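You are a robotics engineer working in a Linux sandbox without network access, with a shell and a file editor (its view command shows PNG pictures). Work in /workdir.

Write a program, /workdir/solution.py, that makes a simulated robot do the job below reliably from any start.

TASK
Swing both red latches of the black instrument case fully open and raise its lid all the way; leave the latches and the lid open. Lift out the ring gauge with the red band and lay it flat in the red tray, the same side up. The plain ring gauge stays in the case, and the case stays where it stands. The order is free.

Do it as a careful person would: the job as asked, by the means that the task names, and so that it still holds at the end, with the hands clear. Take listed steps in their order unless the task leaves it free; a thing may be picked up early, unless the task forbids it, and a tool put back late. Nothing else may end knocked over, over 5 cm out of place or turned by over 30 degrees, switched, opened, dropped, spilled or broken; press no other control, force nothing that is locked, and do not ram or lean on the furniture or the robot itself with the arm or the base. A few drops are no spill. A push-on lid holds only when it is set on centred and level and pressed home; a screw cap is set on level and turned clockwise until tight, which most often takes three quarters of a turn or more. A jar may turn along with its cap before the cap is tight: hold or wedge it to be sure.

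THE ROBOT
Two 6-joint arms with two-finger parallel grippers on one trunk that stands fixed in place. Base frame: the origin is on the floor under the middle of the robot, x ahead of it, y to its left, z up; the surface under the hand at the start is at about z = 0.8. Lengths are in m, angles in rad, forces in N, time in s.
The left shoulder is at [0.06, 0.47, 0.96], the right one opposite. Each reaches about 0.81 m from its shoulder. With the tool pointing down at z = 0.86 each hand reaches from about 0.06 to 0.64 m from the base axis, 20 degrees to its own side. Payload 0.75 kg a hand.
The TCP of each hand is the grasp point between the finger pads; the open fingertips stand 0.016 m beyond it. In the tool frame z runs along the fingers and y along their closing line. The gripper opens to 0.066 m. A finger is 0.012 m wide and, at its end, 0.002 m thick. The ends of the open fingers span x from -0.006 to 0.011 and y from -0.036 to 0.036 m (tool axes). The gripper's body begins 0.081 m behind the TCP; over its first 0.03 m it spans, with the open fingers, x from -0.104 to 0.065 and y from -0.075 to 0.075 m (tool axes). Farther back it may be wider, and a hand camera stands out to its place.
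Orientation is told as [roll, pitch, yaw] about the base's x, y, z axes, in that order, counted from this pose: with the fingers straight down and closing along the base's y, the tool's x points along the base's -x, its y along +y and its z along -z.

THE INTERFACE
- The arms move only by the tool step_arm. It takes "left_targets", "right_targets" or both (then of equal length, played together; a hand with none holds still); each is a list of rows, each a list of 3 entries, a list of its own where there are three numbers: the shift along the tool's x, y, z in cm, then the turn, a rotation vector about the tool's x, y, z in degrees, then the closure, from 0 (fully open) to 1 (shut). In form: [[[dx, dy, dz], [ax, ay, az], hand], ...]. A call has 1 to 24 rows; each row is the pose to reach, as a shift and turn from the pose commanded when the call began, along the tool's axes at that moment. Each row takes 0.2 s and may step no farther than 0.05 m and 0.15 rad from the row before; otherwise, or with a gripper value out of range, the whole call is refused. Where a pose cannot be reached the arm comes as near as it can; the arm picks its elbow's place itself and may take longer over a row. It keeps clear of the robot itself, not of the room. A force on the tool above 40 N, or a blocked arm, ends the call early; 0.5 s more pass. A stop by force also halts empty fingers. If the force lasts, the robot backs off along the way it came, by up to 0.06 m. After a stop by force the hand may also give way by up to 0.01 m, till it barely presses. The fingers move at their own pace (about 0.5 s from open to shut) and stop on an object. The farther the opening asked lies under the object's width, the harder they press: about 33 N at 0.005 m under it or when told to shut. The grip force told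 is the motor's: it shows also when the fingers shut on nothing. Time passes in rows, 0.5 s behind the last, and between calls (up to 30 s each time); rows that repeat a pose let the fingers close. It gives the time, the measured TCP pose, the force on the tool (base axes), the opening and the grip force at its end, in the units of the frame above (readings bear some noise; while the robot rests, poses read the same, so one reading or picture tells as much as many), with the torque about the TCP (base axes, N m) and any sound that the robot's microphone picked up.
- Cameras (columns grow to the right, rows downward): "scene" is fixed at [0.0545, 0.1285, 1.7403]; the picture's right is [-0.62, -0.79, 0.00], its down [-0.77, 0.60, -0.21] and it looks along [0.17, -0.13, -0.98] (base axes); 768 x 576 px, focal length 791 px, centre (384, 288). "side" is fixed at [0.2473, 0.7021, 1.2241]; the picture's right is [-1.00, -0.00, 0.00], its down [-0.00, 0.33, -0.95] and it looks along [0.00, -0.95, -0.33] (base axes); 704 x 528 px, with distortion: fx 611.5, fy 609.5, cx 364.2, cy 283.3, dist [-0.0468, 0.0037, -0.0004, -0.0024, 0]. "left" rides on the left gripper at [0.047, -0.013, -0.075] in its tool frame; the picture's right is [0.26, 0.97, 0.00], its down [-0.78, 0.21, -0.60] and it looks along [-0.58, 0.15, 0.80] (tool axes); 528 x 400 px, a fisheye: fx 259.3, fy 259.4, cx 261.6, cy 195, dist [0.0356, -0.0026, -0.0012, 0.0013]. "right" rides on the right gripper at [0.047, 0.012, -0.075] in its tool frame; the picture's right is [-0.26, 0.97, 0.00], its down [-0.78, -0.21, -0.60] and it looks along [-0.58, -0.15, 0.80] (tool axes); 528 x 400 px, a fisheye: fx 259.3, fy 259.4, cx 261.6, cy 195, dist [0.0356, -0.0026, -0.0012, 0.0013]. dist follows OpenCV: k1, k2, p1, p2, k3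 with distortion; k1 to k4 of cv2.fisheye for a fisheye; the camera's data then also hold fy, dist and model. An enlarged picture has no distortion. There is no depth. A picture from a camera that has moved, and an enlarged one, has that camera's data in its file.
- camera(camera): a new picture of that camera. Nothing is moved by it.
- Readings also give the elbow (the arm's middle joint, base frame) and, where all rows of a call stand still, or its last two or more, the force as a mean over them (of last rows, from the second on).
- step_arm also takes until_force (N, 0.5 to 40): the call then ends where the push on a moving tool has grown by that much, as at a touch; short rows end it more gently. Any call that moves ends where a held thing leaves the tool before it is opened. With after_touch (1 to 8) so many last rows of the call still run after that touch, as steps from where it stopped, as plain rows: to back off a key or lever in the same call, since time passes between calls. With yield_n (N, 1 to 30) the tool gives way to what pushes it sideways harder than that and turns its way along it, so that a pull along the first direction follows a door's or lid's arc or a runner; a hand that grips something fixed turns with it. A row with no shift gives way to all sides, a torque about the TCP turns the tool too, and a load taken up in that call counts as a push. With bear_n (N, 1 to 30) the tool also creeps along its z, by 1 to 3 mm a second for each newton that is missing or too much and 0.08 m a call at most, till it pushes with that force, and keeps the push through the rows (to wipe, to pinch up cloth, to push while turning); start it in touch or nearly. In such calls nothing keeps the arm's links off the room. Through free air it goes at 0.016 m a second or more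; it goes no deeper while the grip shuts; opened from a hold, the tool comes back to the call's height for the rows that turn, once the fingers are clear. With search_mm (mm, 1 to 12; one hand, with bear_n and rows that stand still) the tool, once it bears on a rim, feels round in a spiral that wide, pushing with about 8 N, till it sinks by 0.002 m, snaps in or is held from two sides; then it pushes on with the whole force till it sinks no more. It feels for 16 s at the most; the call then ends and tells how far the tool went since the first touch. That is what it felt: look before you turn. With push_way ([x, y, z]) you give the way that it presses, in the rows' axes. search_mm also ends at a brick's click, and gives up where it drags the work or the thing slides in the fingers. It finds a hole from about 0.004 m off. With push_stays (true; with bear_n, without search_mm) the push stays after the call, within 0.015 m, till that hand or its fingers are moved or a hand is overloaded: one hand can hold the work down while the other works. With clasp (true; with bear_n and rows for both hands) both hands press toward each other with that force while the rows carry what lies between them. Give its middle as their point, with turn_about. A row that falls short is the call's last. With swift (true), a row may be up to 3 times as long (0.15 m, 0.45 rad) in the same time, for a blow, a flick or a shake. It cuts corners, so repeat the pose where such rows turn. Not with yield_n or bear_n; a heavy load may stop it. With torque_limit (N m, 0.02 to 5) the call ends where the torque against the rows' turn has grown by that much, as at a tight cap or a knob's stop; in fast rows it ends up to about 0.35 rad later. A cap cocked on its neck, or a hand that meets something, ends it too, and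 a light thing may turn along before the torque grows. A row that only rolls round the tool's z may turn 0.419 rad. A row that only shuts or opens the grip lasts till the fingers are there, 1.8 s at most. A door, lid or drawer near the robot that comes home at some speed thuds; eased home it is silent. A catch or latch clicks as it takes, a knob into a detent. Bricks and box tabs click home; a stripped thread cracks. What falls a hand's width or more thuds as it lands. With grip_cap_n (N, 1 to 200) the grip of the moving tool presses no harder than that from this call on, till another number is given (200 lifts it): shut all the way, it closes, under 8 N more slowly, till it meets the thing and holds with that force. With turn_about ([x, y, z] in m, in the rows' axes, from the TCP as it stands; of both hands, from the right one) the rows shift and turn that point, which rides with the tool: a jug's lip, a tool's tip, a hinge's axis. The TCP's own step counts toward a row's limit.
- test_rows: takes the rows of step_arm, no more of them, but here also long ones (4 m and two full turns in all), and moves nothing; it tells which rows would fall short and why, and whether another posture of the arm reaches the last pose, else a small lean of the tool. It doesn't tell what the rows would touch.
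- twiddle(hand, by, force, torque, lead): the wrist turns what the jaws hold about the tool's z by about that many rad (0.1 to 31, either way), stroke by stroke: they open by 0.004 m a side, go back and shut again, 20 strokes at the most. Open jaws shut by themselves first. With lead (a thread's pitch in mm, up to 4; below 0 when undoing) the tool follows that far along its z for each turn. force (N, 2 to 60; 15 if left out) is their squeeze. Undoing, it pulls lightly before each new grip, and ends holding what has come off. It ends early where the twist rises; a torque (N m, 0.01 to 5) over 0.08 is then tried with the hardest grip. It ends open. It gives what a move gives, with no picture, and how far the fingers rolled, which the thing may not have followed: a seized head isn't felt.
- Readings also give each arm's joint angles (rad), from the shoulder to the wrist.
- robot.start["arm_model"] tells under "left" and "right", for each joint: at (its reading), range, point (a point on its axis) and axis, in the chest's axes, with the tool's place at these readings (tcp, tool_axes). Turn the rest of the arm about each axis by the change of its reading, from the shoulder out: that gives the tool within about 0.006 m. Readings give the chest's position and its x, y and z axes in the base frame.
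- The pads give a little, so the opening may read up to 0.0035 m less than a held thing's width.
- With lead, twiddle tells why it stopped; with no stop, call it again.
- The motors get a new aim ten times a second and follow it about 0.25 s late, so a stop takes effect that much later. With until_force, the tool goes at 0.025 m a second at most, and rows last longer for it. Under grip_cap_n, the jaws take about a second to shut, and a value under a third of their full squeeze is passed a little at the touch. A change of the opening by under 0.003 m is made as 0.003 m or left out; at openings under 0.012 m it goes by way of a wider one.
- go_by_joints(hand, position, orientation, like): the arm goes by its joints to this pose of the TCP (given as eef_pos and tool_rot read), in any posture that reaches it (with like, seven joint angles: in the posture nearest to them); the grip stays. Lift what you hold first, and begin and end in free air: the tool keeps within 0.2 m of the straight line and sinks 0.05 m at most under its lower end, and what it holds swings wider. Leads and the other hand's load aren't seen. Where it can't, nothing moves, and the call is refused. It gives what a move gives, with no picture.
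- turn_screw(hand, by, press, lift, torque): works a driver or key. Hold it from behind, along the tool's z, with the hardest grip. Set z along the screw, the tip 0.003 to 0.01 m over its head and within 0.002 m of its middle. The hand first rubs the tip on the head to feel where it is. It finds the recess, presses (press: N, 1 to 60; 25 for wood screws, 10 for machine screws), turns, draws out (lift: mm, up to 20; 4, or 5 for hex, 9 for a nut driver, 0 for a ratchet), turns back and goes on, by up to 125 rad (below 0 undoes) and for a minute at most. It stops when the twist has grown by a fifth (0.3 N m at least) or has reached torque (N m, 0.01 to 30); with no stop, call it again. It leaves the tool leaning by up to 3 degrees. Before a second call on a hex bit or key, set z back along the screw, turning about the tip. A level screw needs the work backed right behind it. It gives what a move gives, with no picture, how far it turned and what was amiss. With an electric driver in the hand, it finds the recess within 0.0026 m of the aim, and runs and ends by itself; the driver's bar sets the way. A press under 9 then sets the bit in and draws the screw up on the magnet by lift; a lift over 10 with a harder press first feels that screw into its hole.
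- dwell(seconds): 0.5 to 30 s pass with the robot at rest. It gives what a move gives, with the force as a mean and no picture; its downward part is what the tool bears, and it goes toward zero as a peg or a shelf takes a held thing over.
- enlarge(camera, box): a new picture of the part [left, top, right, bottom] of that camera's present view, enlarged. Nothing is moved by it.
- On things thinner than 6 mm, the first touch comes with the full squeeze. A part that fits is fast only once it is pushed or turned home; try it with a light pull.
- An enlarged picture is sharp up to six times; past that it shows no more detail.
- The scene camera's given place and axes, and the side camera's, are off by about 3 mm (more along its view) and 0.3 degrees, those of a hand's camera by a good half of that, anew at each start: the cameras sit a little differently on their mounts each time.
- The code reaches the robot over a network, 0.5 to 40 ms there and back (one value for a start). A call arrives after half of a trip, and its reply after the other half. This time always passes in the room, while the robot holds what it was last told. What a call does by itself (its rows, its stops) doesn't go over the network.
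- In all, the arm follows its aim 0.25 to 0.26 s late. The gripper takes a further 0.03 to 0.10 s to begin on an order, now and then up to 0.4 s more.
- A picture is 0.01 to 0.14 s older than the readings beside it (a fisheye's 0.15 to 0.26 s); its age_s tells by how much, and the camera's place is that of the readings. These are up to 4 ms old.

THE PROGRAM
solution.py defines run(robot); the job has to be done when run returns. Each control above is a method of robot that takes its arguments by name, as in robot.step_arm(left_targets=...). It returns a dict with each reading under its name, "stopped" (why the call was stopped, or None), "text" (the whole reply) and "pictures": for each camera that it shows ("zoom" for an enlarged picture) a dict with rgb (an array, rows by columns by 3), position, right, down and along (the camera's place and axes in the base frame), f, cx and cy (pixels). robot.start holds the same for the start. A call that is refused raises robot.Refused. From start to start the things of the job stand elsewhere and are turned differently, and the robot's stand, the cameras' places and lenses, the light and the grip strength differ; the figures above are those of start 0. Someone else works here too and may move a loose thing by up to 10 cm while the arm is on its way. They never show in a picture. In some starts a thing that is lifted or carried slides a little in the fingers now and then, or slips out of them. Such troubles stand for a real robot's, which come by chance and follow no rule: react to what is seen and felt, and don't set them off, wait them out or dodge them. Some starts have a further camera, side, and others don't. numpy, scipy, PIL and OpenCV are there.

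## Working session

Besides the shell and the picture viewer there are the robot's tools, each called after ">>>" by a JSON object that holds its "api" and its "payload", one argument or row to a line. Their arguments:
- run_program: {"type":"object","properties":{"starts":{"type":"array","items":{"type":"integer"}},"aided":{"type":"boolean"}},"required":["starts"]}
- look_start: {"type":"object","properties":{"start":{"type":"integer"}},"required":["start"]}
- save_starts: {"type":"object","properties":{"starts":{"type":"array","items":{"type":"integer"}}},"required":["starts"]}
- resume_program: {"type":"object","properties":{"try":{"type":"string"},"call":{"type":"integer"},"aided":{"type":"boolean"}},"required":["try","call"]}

Start 0 reads:
time: 0.0
left_eef_pos: [0.2849, 0.2111, 1.1234]
left_tool_rot: [0.007, 0.007, 0.0]
left_force: [0.8, -0.1, 0.1]
left_moment: [0.06, 0.06, 0.01]
left_width: 0.0659
left_grip_force: 0.2
left_joint angles: [0.855, -0.026, 0.0, 1.391, 0.0, 1.787, 0.855]
left_elbow: [0.0939, 0.4307, 1.2608]
right_eef_pos: [0.285, -0.0558, 1.1214]
right_tool_rot: [-0.011, 0.005, 0.001]
right_force: [-1.5, -3.5, -2.8]
right_moment: [0.09, -0.03, 0.01]
right_width: 0.0659
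right_grip_force: 0.1
right_joint angles: [1.073, 0.543, 0.0, 0.562, 0.0, 2.049, 1.072]
right_elbow: [0.1579, -0.2889, 1.186]
chest position: [0.0001, 0.0002, 0.9599]
chest axes: [[1.0, 0.0, 0.0], [0.0, 1.0, 0.0], [0.0, 0.0, 1.0]]
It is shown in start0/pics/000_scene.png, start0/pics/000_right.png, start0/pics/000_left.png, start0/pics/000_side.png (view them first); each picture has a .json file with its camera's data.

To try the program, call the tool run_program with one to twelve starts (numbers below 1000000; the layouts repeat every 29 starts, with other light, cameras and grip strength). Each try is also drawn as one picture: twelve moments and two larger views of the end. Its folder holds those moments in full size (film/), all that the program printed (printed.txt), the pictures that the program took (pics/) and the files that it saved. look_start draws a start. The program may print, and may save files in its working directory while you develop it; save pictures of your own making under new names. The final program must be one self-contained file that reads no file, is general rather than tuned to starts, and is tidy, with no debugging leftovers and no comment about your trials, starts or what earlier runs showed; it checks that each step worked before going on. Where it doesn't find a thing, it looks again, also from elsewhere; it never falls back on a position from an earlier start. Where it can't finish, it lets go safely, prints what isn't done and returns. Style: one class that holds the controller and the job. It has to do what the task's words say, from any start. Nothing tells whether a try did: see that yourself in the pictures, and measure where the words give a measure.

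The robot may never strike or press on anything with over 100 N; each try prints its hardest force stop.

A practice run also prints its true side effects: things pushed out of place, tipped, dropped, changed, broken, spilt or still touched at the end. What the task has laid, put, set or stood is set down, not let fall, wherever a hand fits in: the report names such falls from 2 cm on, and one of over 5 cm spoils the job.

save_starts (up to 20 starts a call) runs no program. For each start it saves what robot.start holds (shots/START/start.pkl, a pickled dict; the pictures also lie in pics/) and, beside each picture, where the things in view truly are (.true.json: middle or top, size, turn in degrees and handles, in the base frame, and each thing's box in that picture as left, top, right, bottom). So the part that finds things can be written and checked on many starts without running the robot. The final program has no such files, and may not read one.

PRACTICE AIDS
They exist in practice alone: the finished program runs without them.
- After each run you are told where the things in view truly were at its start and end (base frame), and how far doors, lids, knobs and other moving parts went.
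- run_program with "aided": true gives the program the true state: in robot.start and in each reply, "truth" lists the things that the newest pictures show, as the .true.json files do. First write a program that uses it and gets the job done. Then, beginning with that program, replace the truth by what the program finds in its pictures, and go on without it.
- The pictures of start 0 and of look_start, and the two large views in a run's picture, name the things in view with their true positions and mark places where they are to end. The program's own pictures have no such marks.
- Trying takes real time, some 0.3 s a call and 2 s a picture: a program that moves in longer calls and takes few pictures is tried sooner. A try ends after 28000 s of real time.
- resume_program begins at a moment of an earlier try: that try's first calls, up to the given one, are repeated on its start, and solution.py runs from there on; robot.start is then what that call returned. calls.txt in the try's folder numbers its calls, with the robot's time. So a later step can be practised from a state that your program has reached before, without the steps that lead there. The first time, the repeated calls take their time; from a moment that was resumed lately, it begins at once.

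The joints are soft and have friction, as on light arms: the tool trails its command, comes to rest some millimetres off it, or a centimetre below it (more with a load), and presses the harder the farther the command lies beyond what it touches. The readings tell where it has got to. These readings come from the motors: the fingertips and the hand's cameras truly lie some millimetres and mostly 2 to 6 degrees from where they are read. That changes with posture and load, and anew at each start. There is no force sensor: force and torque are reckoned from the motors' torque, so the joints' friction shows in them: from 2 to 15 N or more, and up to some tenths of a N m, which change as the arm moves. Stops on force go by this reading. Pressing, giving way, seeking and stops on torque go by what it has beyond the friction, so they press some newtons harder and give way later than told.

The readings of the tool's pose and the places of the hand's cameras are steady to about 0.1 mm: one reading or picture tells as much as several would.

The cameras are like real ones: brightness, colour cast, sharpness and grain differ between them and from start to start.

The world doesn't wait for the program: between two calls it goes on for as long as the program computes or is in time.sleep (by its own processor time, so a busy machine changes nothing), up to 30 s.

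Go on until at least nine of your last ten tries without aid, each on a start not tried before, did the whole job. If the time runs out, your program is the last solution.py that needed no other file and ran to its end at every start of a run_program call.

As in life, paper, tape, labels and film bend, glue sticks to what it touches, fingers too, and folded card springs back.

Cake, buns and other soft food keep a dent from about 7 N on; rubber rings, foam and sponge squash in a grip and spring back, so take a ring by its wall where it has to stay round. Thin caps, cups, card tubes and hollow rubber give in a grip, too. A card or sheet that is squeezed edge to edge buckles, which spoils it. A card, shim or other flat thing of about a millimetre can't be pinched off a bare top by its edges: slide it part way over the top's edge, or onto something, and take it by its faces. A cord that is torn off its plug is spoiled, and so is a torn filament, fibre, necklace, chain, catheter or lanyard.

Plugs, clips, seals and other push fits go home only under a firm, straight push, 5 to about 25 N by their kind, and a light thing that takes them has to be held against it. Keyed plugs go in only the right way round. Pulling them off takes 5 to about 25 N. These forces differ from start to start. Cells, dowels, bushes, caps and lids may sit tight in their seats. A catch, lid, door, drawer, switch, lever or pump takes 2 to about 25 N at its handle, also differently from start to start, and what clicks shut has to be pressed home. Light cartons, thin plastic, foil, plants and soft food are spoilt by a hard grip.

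```bash
cd /workdir; ls -laR . | head -50; cat start0/pics/*.json; nproc; free -g; python3 -c "import cv2, scipy, numpy; print(cv2.__version__, scipy.__version__, numpy.__version__)"; pip list 2>/dev/null | head -60
```

```text
.:
total 16
drwxr-xr-x  4 agent agent 4096 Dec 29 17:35 .
drwxr-xr-x 22 root  root  4096 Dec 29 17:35 ..
drwxr-xr-x  2 agent agent 4096 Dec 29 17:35 pics
drwxr-xr-x  3 agent agent 4096 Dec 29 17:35 start0

./pics:
total 8
drwxr-xr-x 2 agent agent 4096 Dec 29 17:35 .
drwxr-xr-x 4 agent agent 4096 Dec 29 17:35 ..

./start0:
total 12
drwxr-xr-x 3 agent agent 4096 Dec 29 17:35 .
drwxr-xr-x 4 agent agent 4096 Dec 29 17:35 ..
drwxr-xr-x 2 agent agent 4096 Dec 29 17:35 pics

./start0/pics:
total 1676
drwxr-xr-x 2 agent agent   4096 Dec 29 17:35 .
drwxr-xr-x 3 agent agent   4096 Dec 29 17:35 ..
-rw-r--r-- 1 agent agent    274 Jan  1  1970 000_left.json
-rw-r--r-- 1 agent agent 350084 Jan  1  1970 000_left.png
-rw-r--r-- 1 agent agent    277 Jan  1  1970 000_right.json
-rw-r--r-- 1 agent agent 306025 Jan  1  1970 000_right.png
-rw-r--r-- 1 agent agent    198 Jan  1  1970 000_scene.json
-rw-r--r-- 1 agent agent 575012 Jan  1  1970 000_scene.png
-rw-r--r-- 1 agent agent    276 Jan  1  1970 000_side.json
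-rw-r--r-- 1 agent agent 450784 Jan  1  1970 000_side.png
{"position": [0.2382, 0.1982, 1.1999], "right": [-0.2559, 0.9666, 0.0074], "down": [0.779, 0.2018, 0.5937], "along": [0.5724, 0.1577, -0.8047], "f": 259.3, "cx": 261.6, "cy": 195.0, "fy": 259.4, "dist": [0.0356, -0.0026, -0.0012, 0.0013], "model": "fisheye", "age_s": 0.189}{"position": [0.2394, -0.0428, 1.1967], "right": [0.2554, 0.9667, -0.0133], "down": [0.7785, -0.1974, 0.5957], "along": [0.5733, -0.1625, -0.803], "f": 259.3, "cx": 261.6, "cy": 195.0, "fy": 259.4, "dist": [0.0356, -0.0026, -0.0012, 0.0013], "model": "fisheye", "age_s": 0.198}{"position": [0.0545, 0.1285, 1.7403], "right": [-0.6167, -0.7872, 0.0], "down": [-0.7691, 0.6026, -0.2131], "along": [0.1677, -0.1314, -0.977], "f": 791.3, "cx": 384.0, "cy": 288.0, "age_s": 0.099}{"position": [0.2473, 0.7021, 1.2241], "right": [-1.0, -0.0025, 0.0], "down": [-0.0008, 0.3265, -0.9452], "along": [0.0024, -0.9452, -0.3265], "f": 611.5, "cx": 364.2, "cy": 283.3, "fy": 609.5, "dist": [-0.0468, 0.0037, -0.0004, -0.0024, 0], "model": "radial", "age_s": 0.083}2
               total        used        free      shared  buff/cache   available
Mem:               3           0           3           0           0           3
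Swap:              0           0           0
4.12.0 1.16.1 2.3.5
```

View /workdir/start0/pics/000_scene.png

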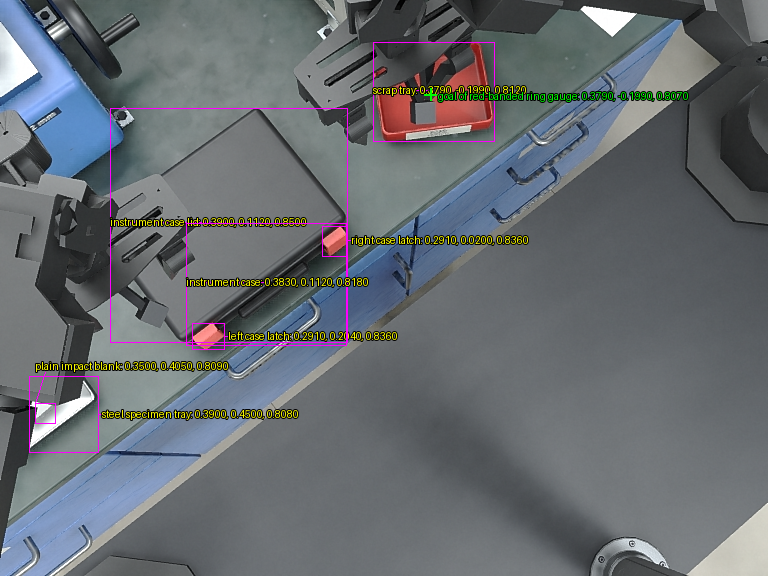

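View /workdir/start0/pics/000_side.png

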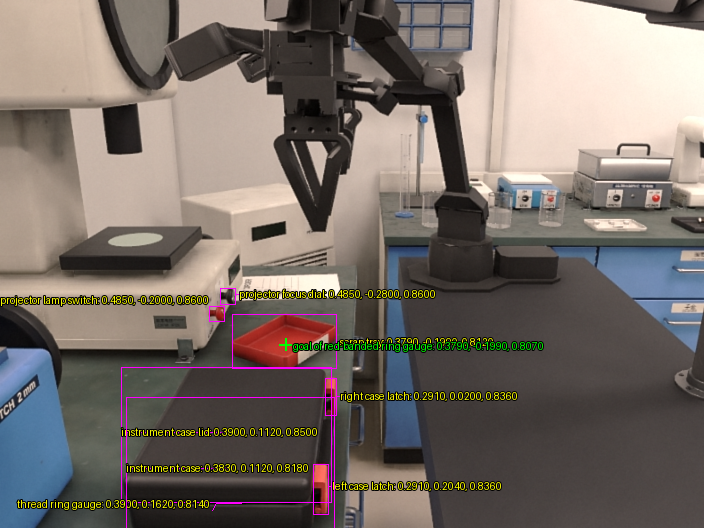

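View /workdir/start0/pics/000_left.png

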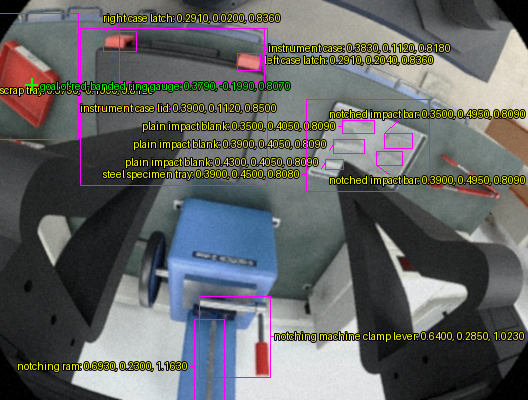

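View /workdir/start0/pics/000_right.png

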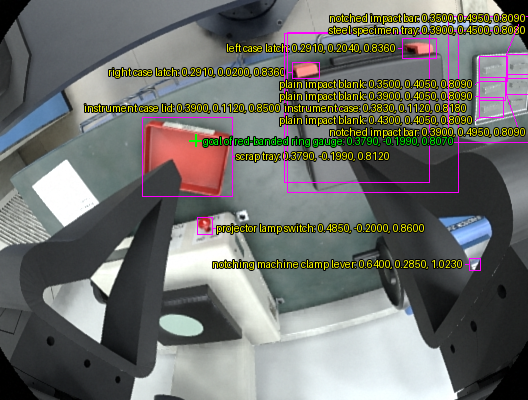

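>>> {"api": "save_starts", "payload": {
  "starts": [0,1,2,3,4,5,6,7,8,9,10,11,12,13,14,15,16,17,18,19]
}}

```text
shots/0: start.pkl, pics/000_scene.true.json, pics/000_right.true.json, pics/000_left.true.json, pics/000_side.true.json
shots/1: start.pkl, pics/000_scene.true.json, pics/000_right.true.json, pics/000_left.true.json, pics/000_side.true.json
shots/2: start.pkl, pics/000_scene.true.json, pics/000_right.true.json, pics/000_left.true.json, pics/000_side.true.json
shots/3: start.pkl, pics/000_scene.true.json, pics/000_right.true.json, pics/000_left.true.json, pics/000_side.true.json
shots/4: start.pkl, pics/000_scene.true.json, pics/000_right.true.json, pics/000_left.true.json, pics/000_side.true.json
shots/5: start.pkl, pics/000_scene.true.json, pics/000_right.true.json, pics/000_left.true.json, pics/000_side.true.json
shots/6: start.pkl, pics/000_scene.true.json, pics/000_right.true.json, pics/000_left.true.json, pics/000_side.true.json
shots/7: start.pkl, pics/000_scene.true.json, pics/000_right.true.json, pics/000_left.true.json, pics/000_side.true.json
shots/8: start.pkl, pics/000_scene.true.json, pics/000_right.true.json, pics/000_left.true.json, pics/000_side.true.json
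shots/9: start.pkl, pics/000_scene.true.json, pics/000_right.true.json, pics/000_left.true.json, pics/000_side.true.json
shots/10: start.pkl, pics/000_scene.true.json, pics/000_right.true.json, pics/000_left.true.json, pics/000_side.true.json
shots/11: start.pkl, pics/000_scene.true.json, pics/000_right.true.json, pics/000_left.true.json, pics/000_side.true.json
shots/12: start.pkl, pics/000_scene.true.json, pics/000_right.true.json, pics/000_left.true.json, pics/000_side.true.json
shots/13: start.pkl, pics/000_scene.true.json, pics/000_right.true.json, pics/000_left.true.json, pics/000_side.true.json
shots/14: start.pkl, pics/000_scene.true.json, pics/000_right.true.json, pics/000_left.true.json, pics/000_side.true.json
shots/15: start.pkl, pics/000_scene.true.json, pics/000_right.true.json, pics/000_left.true.json, pics/000_side.true.json
shots/16: start.pkl, pics/000_scene.true.json, pics/000_right.true.json, pics/000_left.true.json, pics/000_side.true.json
shots/17: start.pkl, pics/000_scene.true.json, pics/000_right.true.json, pics/000_left.true.json, pics/000_side.true.json
shots/18: start.pkl, pics/000_scene.true.json, pics/000_right.true.json, pics/000_left.true.json, pics/000_side.true.json
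shots/19: start.pkl, pics/000_scene.true.json, pics/000_right.true.json, pics/000_left.true.json, pics/000_side.true.json
```

```bash
cd /workdir; ls -R shots/0; cat shots/0/pics/000_scene.true.json; echo; cat shots/0/pics/000_side.true.json; echo; python3 -c "
import pickle
d=pickle.load(open('shots/0/start.pkl','rb'))
for k,v in d.items():
    if k=='pictures':
        for c,p in v.items():
            print(c,{a:(b if a!='rgb' else b.shape) for a,b in p.items()})
    else: print(k,':',v)
"
```

```text
shots/0:
pics
start.pkl

shots/0/pics:
000_left.json
000_left.png
000_left.true.json
000_right.json
000_right.png
000_right.true.json
000_scene.json
000_scene.png
000_scene.true.json
000_side.json
000_side.png
000_side.true.json
{"time_s": 0.0, "things": [{"name": "left case latch", "centre": [0.291, 0.204, 0.836], "handles": [[0.289, 0.204, 0.85]], "moves": "turns", "axis": [0.0, -1.0, 0.0], "pivot": [0.296, 0.204, 0.819], "now": 0.0, "shut_open": [0.0, 80.0], "box": [192, 323, 224, 349]}, {"name": "right case latch", "centre": [0.291, 0.02, 0.836], "handles": [[0.289, 0.02, 0.85]], "moves": "turns", "axis": [0.0, -1.0, 0.0], "pivot": [0.296, 0.02, 0.819], "now": 0.0, "shut_open": [0.0, 80.0], "box": [322, 226, 347, 256]}, {"name": "instrument case lid", "centre": [0.39, 0.112, 0.85], "handles": [[0.3, 0.112, 0.85]], "moves": "turns", "axis": [0.0, 1.0, 0.0], "pivot": [0.48, 0.112, 0.836], "now": -0.0, "shut_open": [0.0, 100.0], "box": [110, 108, 347, 342]}, {"name": "scrap tray", "centre": [0.379, -0.199, 0.812], "size": [0.14, 0.11, 0.025], "yaw": -120.0, "tilt": 0, "foot_top_z": [0.8, 0.825], "box": [373, 42, 494, 141]}, {"name": "thread ring gauge", "centre": [0.39, 0.162, 0.814], "size": [0.06, 0.06, 0.018], "yaw": -88.0, "tilt": 0, "foot_top_z": [0.805, 0.823]},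 {"name": "instrument case", "centre": [0.383, 0.112, 0.818], "size": [0.24, 0.193, 0.036], "yaw": -90.0, "tilt": 0, "foot_top_z": [0.8, 0.836], "box": [186, 223, 346, 345]}, {"name": "projector lamp switch", "centre": [0.485, -0.2, 0.86], "handles": [[0.481, -0.2, 0.86]], "moves": "turns", "axis": [1.0, 0.0, 0.0], "pivot": [0.5, -0.2, 0.86], "now": -0.0, "shut_open": [0.0, 70.0]}, {"name": "notching machine clamp lever", "centre": [0.64, 0.285, 1.023], "handles": [[0.64, 0.305, 1.077]], "moves": "turns", "axis": [0.0, -1.0, 0.0], "pivot": [0.64, 0.305, 0.985], "now": 0.0, "shut_open": [0.0, 70.0]}, {"name": "plain impact blank", "centre": [0.35, 0.405, 0.809], "size": [0.055, 0.01, 0.01], "yaw": -86.0, "tilt": 0, "foot_top_z": [0.804, 0.814], "box": [35, 403, 55, 423]}, {"name": "plain impact blank", "centre": [0.39, 0.405, 0.809], "size": [0.055, 0.01, 0.01], "yaw": -87.0, "tilt": 0, "foot_top_z": [0.804, 0.814]}, {"name": "plain impact blank", "centre": [0.43, 0.405, 0.809], "size": [0.055, 0.01, 0.01], "yaw": -88.0, "tilt": 0, "foot_top_z": [0.804, 0.814]}, {"name": "projector focus dial", "centre": [0.485, -0.28, 0.86], "handles": [[0.481, -0.28, 0.86]], "moves": "turns", "axis": [1.0, 0.0, 0.0], "pivot": [0.5, -0.28, 0.86], "now": -0.0, "shut_open": [0.0, 200.0]}, {"name": "notching ram", "centre": [0.693, 0.23, 1.163], "moves": "slides", "axis": [0.0, 0.0, -1.0], "now": 0.0, "shut_open": [0.0, 0.12]}, {"name": "steel specimen tray", "centre": [0.39, 0.45, 0.808], "size": [0.2, 0.14, 0.016], "yaw": -90.0, "tilt": 0, "foot_top_z": [0.8, 0.816], "box": [29, 376, 98, 452]}, {"name": "notched impact bar", "centre": [0.35, 0.495, 0.809], "size": [0.055, 0.01, 0.01], "yaw": -89.0, "tilt": 0, "foot_top_z": [0.804, 0.814]}, {"name": "notched impact bar", "centre": [0.39, 0.495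, 0.809], "size": [0.055, 0.01, 0.01], "yaw": -92.0, "tilt": 0, "foot_top_z": [0.804, 0.814]}]}
{"time_s": 0.0, "things": [{"name": "left case latch", "centre": [0.291, 0.204, 0.836], "handles": [[0.289, 0.204, 0.85]], "moves": "turns", "axis": [0.0, -1.0, 0.0], "pivot": [0.296, 0.204, 0.819], "now": 0.0, "shut_open": [0.0, 80.0], "box": [313, 464, 328, 514]}, {"name": "right case latch", "centre": [0.291, 0.02, 0.836], "handles": [[0.289, 0.02, 0.85]], "moves": "turns", "axis": [0.0, -1.0, 0.0], "pivot": [0.296, 0.02, 0.819], "now": 0.0, "shut_open": [0.0, 80.0], "box": [325, 378, 336, 415]}, {"name": "instrument case lid", "centre": [0.39, 0.112, 0.85], "handles": [[0.3, 0.112, 0.85]], "moves": "turns", "axis": [0.0, 1.0, 0.0], "pivot": [0.48, 0.112, 0.836], "now": -0.0, "shut_open": [0.0, 100.0], "box": [121, 367, 331, 502]}, {"name": "scrap tray", "centre": [0.379, -0.199, 0.812], "size": [0.14, 0.11, 0.025], "yaw": -120.0, "tilt": 0, "foot_top_z": [0.8, 0.825], "box": [232, 314, 336, 368]}, {"name": "thread ring gauge", "centre": [0.39, 0.162, 0.814], "size": [0.06, 0.06, 0.018], "yaw": -88.0, "tilt": 0, "foot_top_z": [0.805, 0.823], "box": [216, 502, 241, 503]}, {"name": "instrument case", "centre": [0.383, 0.112, 0.818], "size": [0.24, 0.193, 0.036], "yaw": -90.0, "tilt": 0, "foot_top_z": [0.8, 0.836], "box": [126, 397, 334, 534]}, {"name": "projector lamp switch", "centre": [0.485, -0.2, 0.86], "handles": [[0.481, -0.2, 0.86]], "moves": "turns", "axis": [1.0, 0.0, 0.0], "pivot": [0.5, -0.2, 0.86], "now": -0.0, "shut_open": [0.0, 70.0], "box": [209, 306, 224, 321]}, {"name": "notching machine clamp lever", "centre": [0.64, 0.285, 1.023], "handles": [[0.64, 0.305, 1.077]], "moves": "turns", "axis": [0.0, -1.0, 0.0], "pivot": [0.64, 0.305, 0.985], "now": 0.0, "shut_open":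 [0.0, 70.0]}, {"name": "plain impact blank", "centre": [0.35, 0.405, 0.809], "size": [0.055, 0.01, 0.01], "yaw": -86.0, "tilt": 0, "foot_top_z": [0.804, 0.814]}, {"name": "plain impact blank", "centre": [0.39, 0.405, 0.809], "size": [0.055, 0.01, 0.01], "yaw": -87.0, "tilt": 0, "foot_top_z": [0.804, 0.814]}, {"name": "plain impact blank", "centre": [0.43, 0.405, 0.809], "size": [0.055, 0.01, 0.01], "yaw": -88.0, "tilt": 0, "foot_top_z": [0.804, 0.814]}, {"name": "projector focus dial", "centre": [0.485, -0.28, 0.86], "handles": [[0.481, -0.28, 0.86]], "moves": "turns", "axis": [1.0, 0.0, 0.0], "pivot": [0.5, -0.28, 0.86], "now": -0.0, "shut_open": [0.0, 200.0], "box": [220, 288, 235, 304]}, {"name": "notching ram", "centre": [0.693, 0.23, 1.163], "moves": "slides", "axis": [0.0, 0.0, -1.0], "now": 0.0, "shut_open": [0.0, 0.12]}, {"name": "steel specimen tray", "centre": [0.39, 0.45, 0.808], "size": [0.2, 0.14, 0.016], "yaw": -90.0, "tilt": 0, "foot_top_z": [0.8, 0.816]}, {"name": "notched impact bar", "centre": [0.35, 0.495, 0.809], "size": [0.055, 0.01, 0.01], "yaw": -89.0, "tilt": 0, "foot_top_z": [0.804, 0.814]}, {"name": "notched impact bar", "centre": [0.39, 0.495, 0.809], "size": [0.055, 0.01, 0.01], "yaw": -92.0, "tilt": 0, "foot_top_z": [0.804, 0.814]}]}
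stopped : None
text : time: 0.0
left_eef_pos: [0.2849, 0.2111, 1.1234]
left_tool_rot: [0.007, 0.007, 0.0]
left_force: [0.8, -0.1, 0.1]
left_moment: [0.06, 0.06, 0.01]
left_width: 0.0659
left_grip_force: 0.2
left_joint angles: [0.855, -0.026, 0.0, 1.391, 0.0, 1.787, 0.855]
left_elbow: [0.0939, 0.4307, 1.2608]
right_eef_pos: [0.285, -0.0558, 1.1214]
right_tool_rot: [-0.011, 0.005, 0.001]
right_force: [-1.5, -3.5, -2.8]
right_moment: [0.09, -0.03, 0.01]
right_width: 0.0659
right_grip_force: 0.1
right_joint angles: [1.073, 0.543, 0.0, 0.562, 0.0, 2.049, 1.072]
right_elbow: [0.1579, -0.2889, 1.186]
chest position: [0.0001, 0.0002, 0.9599]
chest axes: [[1.0, 0.0, 0.0], [0.0, 1.0, 0.0], [0.0, 0.0, 1.0]]
time : 0.0
left_eef_pos : [0.2849, 0.2111, 1.1234]
left_tool_rot : [0.007, 0.007, 0.0]
left_force : [0.8, -0.1, 0.1]
left_moment : [0.06, 0.06, 0.01]
left_width : 0.0659
left_grip_force : 0.2
left_joint angles : [0.855, -0.026, 0.0, 1.391, 0.0, 1.787, 0.855]
left_elbow : [0.0939, 0.4307, 1.2608]
right_eef_pos : [0.285, -0.0558, 1.1214]
right_tool_rot : [-0.011, 0.005, 0.001]
right_force : [-1.5, -3.5, -2.8]
right_moment : [0.09, -0.03, 0.01]
right_width : 0.0659
right_grip_force : 0.1
right_joint angles : [1.073, 0.543, 0.0, 0.562, 0.0, 2.049, 1.072]
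right_elbow : [0.1579, -0.2889, 1.186]
chest position : [0.0001, 0.0002, 0.9599]
chest axes : [[1.0, 0.0, 0.0], [0.0, 1.0, 0.0], [0.0, 0.0, 1.0]]
scene {'position': array([0.0545, 0.1285, 1.7403]), 'right': array([-0.6167, -0.7872,  0.    ]), 'down': array([-0.7691,  0.6026, -0.2131]), 'along': array([ 0.1677, -0.1314, -0.977 ]), 'f': 791.3, 'cx': 384.0, 'cy': 288.0, 'age_s': 0.099, 'rgb': (576, 768, 3)}
right {'position': array([ 0.2394, -0.0428,  1.1967]), 'right': array([ 0.2554,  0.9667, -0.0133]), 'down': array([ 0.7785, -0.1974,  0.5957]), 'along': array([ 0.5733, -0.1625, -0.803 ]), 'f': 259.3, 'cx': 261.6, 'cy': 195.0, 'fy': 259.4, 'dist': array([ 0.0356, -0.0026, -0.0012,  0.0013]), 'model': 'fisheye', 'age_s': 0.198, 'rgb': (400, 528, 3)}
left {'position': array([0.2382, 0.1982, 1.1999]), 'right': array([-0.2559,  0.9666,  0.0074]), 'down': array([0.779 , 0.2018, 0.5937]), 'along': array([ 0.5724,  0.1577, -0.8047]), 'f': 259.3, 'cx': 261.6, 'cy': 195.0, 'fy': 259.4, 'dist': array([ 0.0356, -0.0026, -0.0012,  0.0013]), 'model': 'fisheye', 'age_s': 0.189, 'rgb': (400, 528, 3)}
side {'position': array([0.2473, 0.7021, 1.2241]), 'right': array([-1.    , -0.0025,  0.    ]), 'down': array([-8.000e-04,  3.265e-01, -9.452e-01]), 'along': array([ 0.0024, -0.9452, -0.3265]), 'f': 611.5, 'cx': 364.2, 'cy': 283.3, 'fy': 609.5, 'dist': array([-0.0468,  0.0037, -0.0004, -0.0024,  0.    ]), 'model': 'radial', 'age_s': 0.083, 'rgb': (528, 704, 3)}
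arm_model : {'left': {'at': [0.85556, -0.02705, 0.0, 1.39173, 0.00052, 1.78739, 0.85486], 'range': [[-3.05433, 3.05433], [-1.81514, 1.22173], [0.0, 0.0], [0.03491, 3.10669], [-3.05433, 3.05433], [-1.8326, 2.19911], [-3.05433, 3.05433]], 'point': [[0.06, 0.47, -0.048], [0.06, 0.47, 0.0], [0.06, 0.47, 0.0], [0.0937, 0.4312, 0.3015], [0.2221, 0.2834, 0.3424], [0.2863, 0.2095, 0.3629], [0.2855, 0.2103, 0.2582]], 'axis': [[0.0, 0.0, -1.0], [0.755, 0.6558, 0.0], [0.0, 0.0, 0.0], [0.755, 0.6558, 0.0], [-0.6419, 0.739, -0.2047], [0.755, 0.6557, -0.0005], [0.0072, -0.0076, 0.9999]], 'slides': [False, False, False, False, False, False, False], 'tcp': [0.2849, 0.211, 0.1632], 'tool_axes': [[-1.0, 0.0, 0.0064], [0.0, 1.0, 0.0076], [-0.0064, 0.0076, -1.0]]}, 'right': {'at': [1.0732, 0.54227, 0.0, 0.56252, 0.00035, 2.04954, 1.07163], 'range': [[-3.05433, 3.05433], [-1.81514, 1.22173], [0.0, 0.0], [0.03491, 3.10669], [-3.05433, 3.05433], [-1.8326, 2.19911], [-3.05433, 3.05433]], 'point': [[0.06, -0.47, -0.0481], [0.06, -0.47, 0.0], [0.06, -0.47, 0.0], [0.1583, -0.2891, 0.2262], [0.2435, -0.1322, 0.3161], [0.2862, -0.0537, 0.3611], [0.2855, -0.0548, 0.2563]], 'axis': [[0.0, 0.0, 1.0], [-0.8787, 0.4774, 0.0], [0.0, 0.0, 0.0], [-0.8787, 0.4774, 0.0], [0.4265, 0.785, 0.4494], [-0.8788, 0.4772, 0.0004], [-0.0064, -0.011, -0.9999]], 'slides': [False, False, False, False, False, False, False], 'tcp': [0.285, -0.0558, 0.1613], 'tool_axes': [[-1.0, -0.0009, 0.0056], [-0.001, 0.9999, -0.011], [-0.0056, -0.011, -0.9999]]}}
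```

>>> {"api": "save_starts", "payload": {
  "starts": [20,21,22,23,24,25,26,27,28]
}}

```text
shots/20: start.pkl, pics/000_scene.true.json, pics/000_right.true.json, pics/000_left.true.json, pics/000_side.true.json
shots/21: start.pkl, pics/000_scene.true.json, pics/000_right.true.json, pics/000_left.true.json, pics/000_side.true.json
shots/22: start.pkl, pics/000_scene.true.json, pics/000_right.true.json, pics/000_left.true.json, pics/000_side.true.json
shots/23: start.pkl, pics/000_scene.true.json, pics/000_right.true.json, pics/000_left.true.json, pics/000_side.true.json
shots/24: start.pkl, pics/000_scene.true.json, pics/000_right.true.json, pics/000_left.true.json, pics/000_side.true.json
shots/25: start.pkl, pics/000_scene.true.json, pics/000_right.true.json, pics/000_left.true.json, pics/000_side.true.json
shots/26: start.pkl, pics/000_scene.true.json, pics/000_right.true.json, pics/000_left.true.json, pics/000_side.true.json
shots/27: start.pkl, pics/000_scene.true.json, pics/000_right.true.json, pics/000_left.true.json, pics/000_side.true.json
shots/28: start.pkl, pics/000_scene.true.json, pics/000_right.true.json, pics/000_left.true.json, pics/000_side.true.json
```

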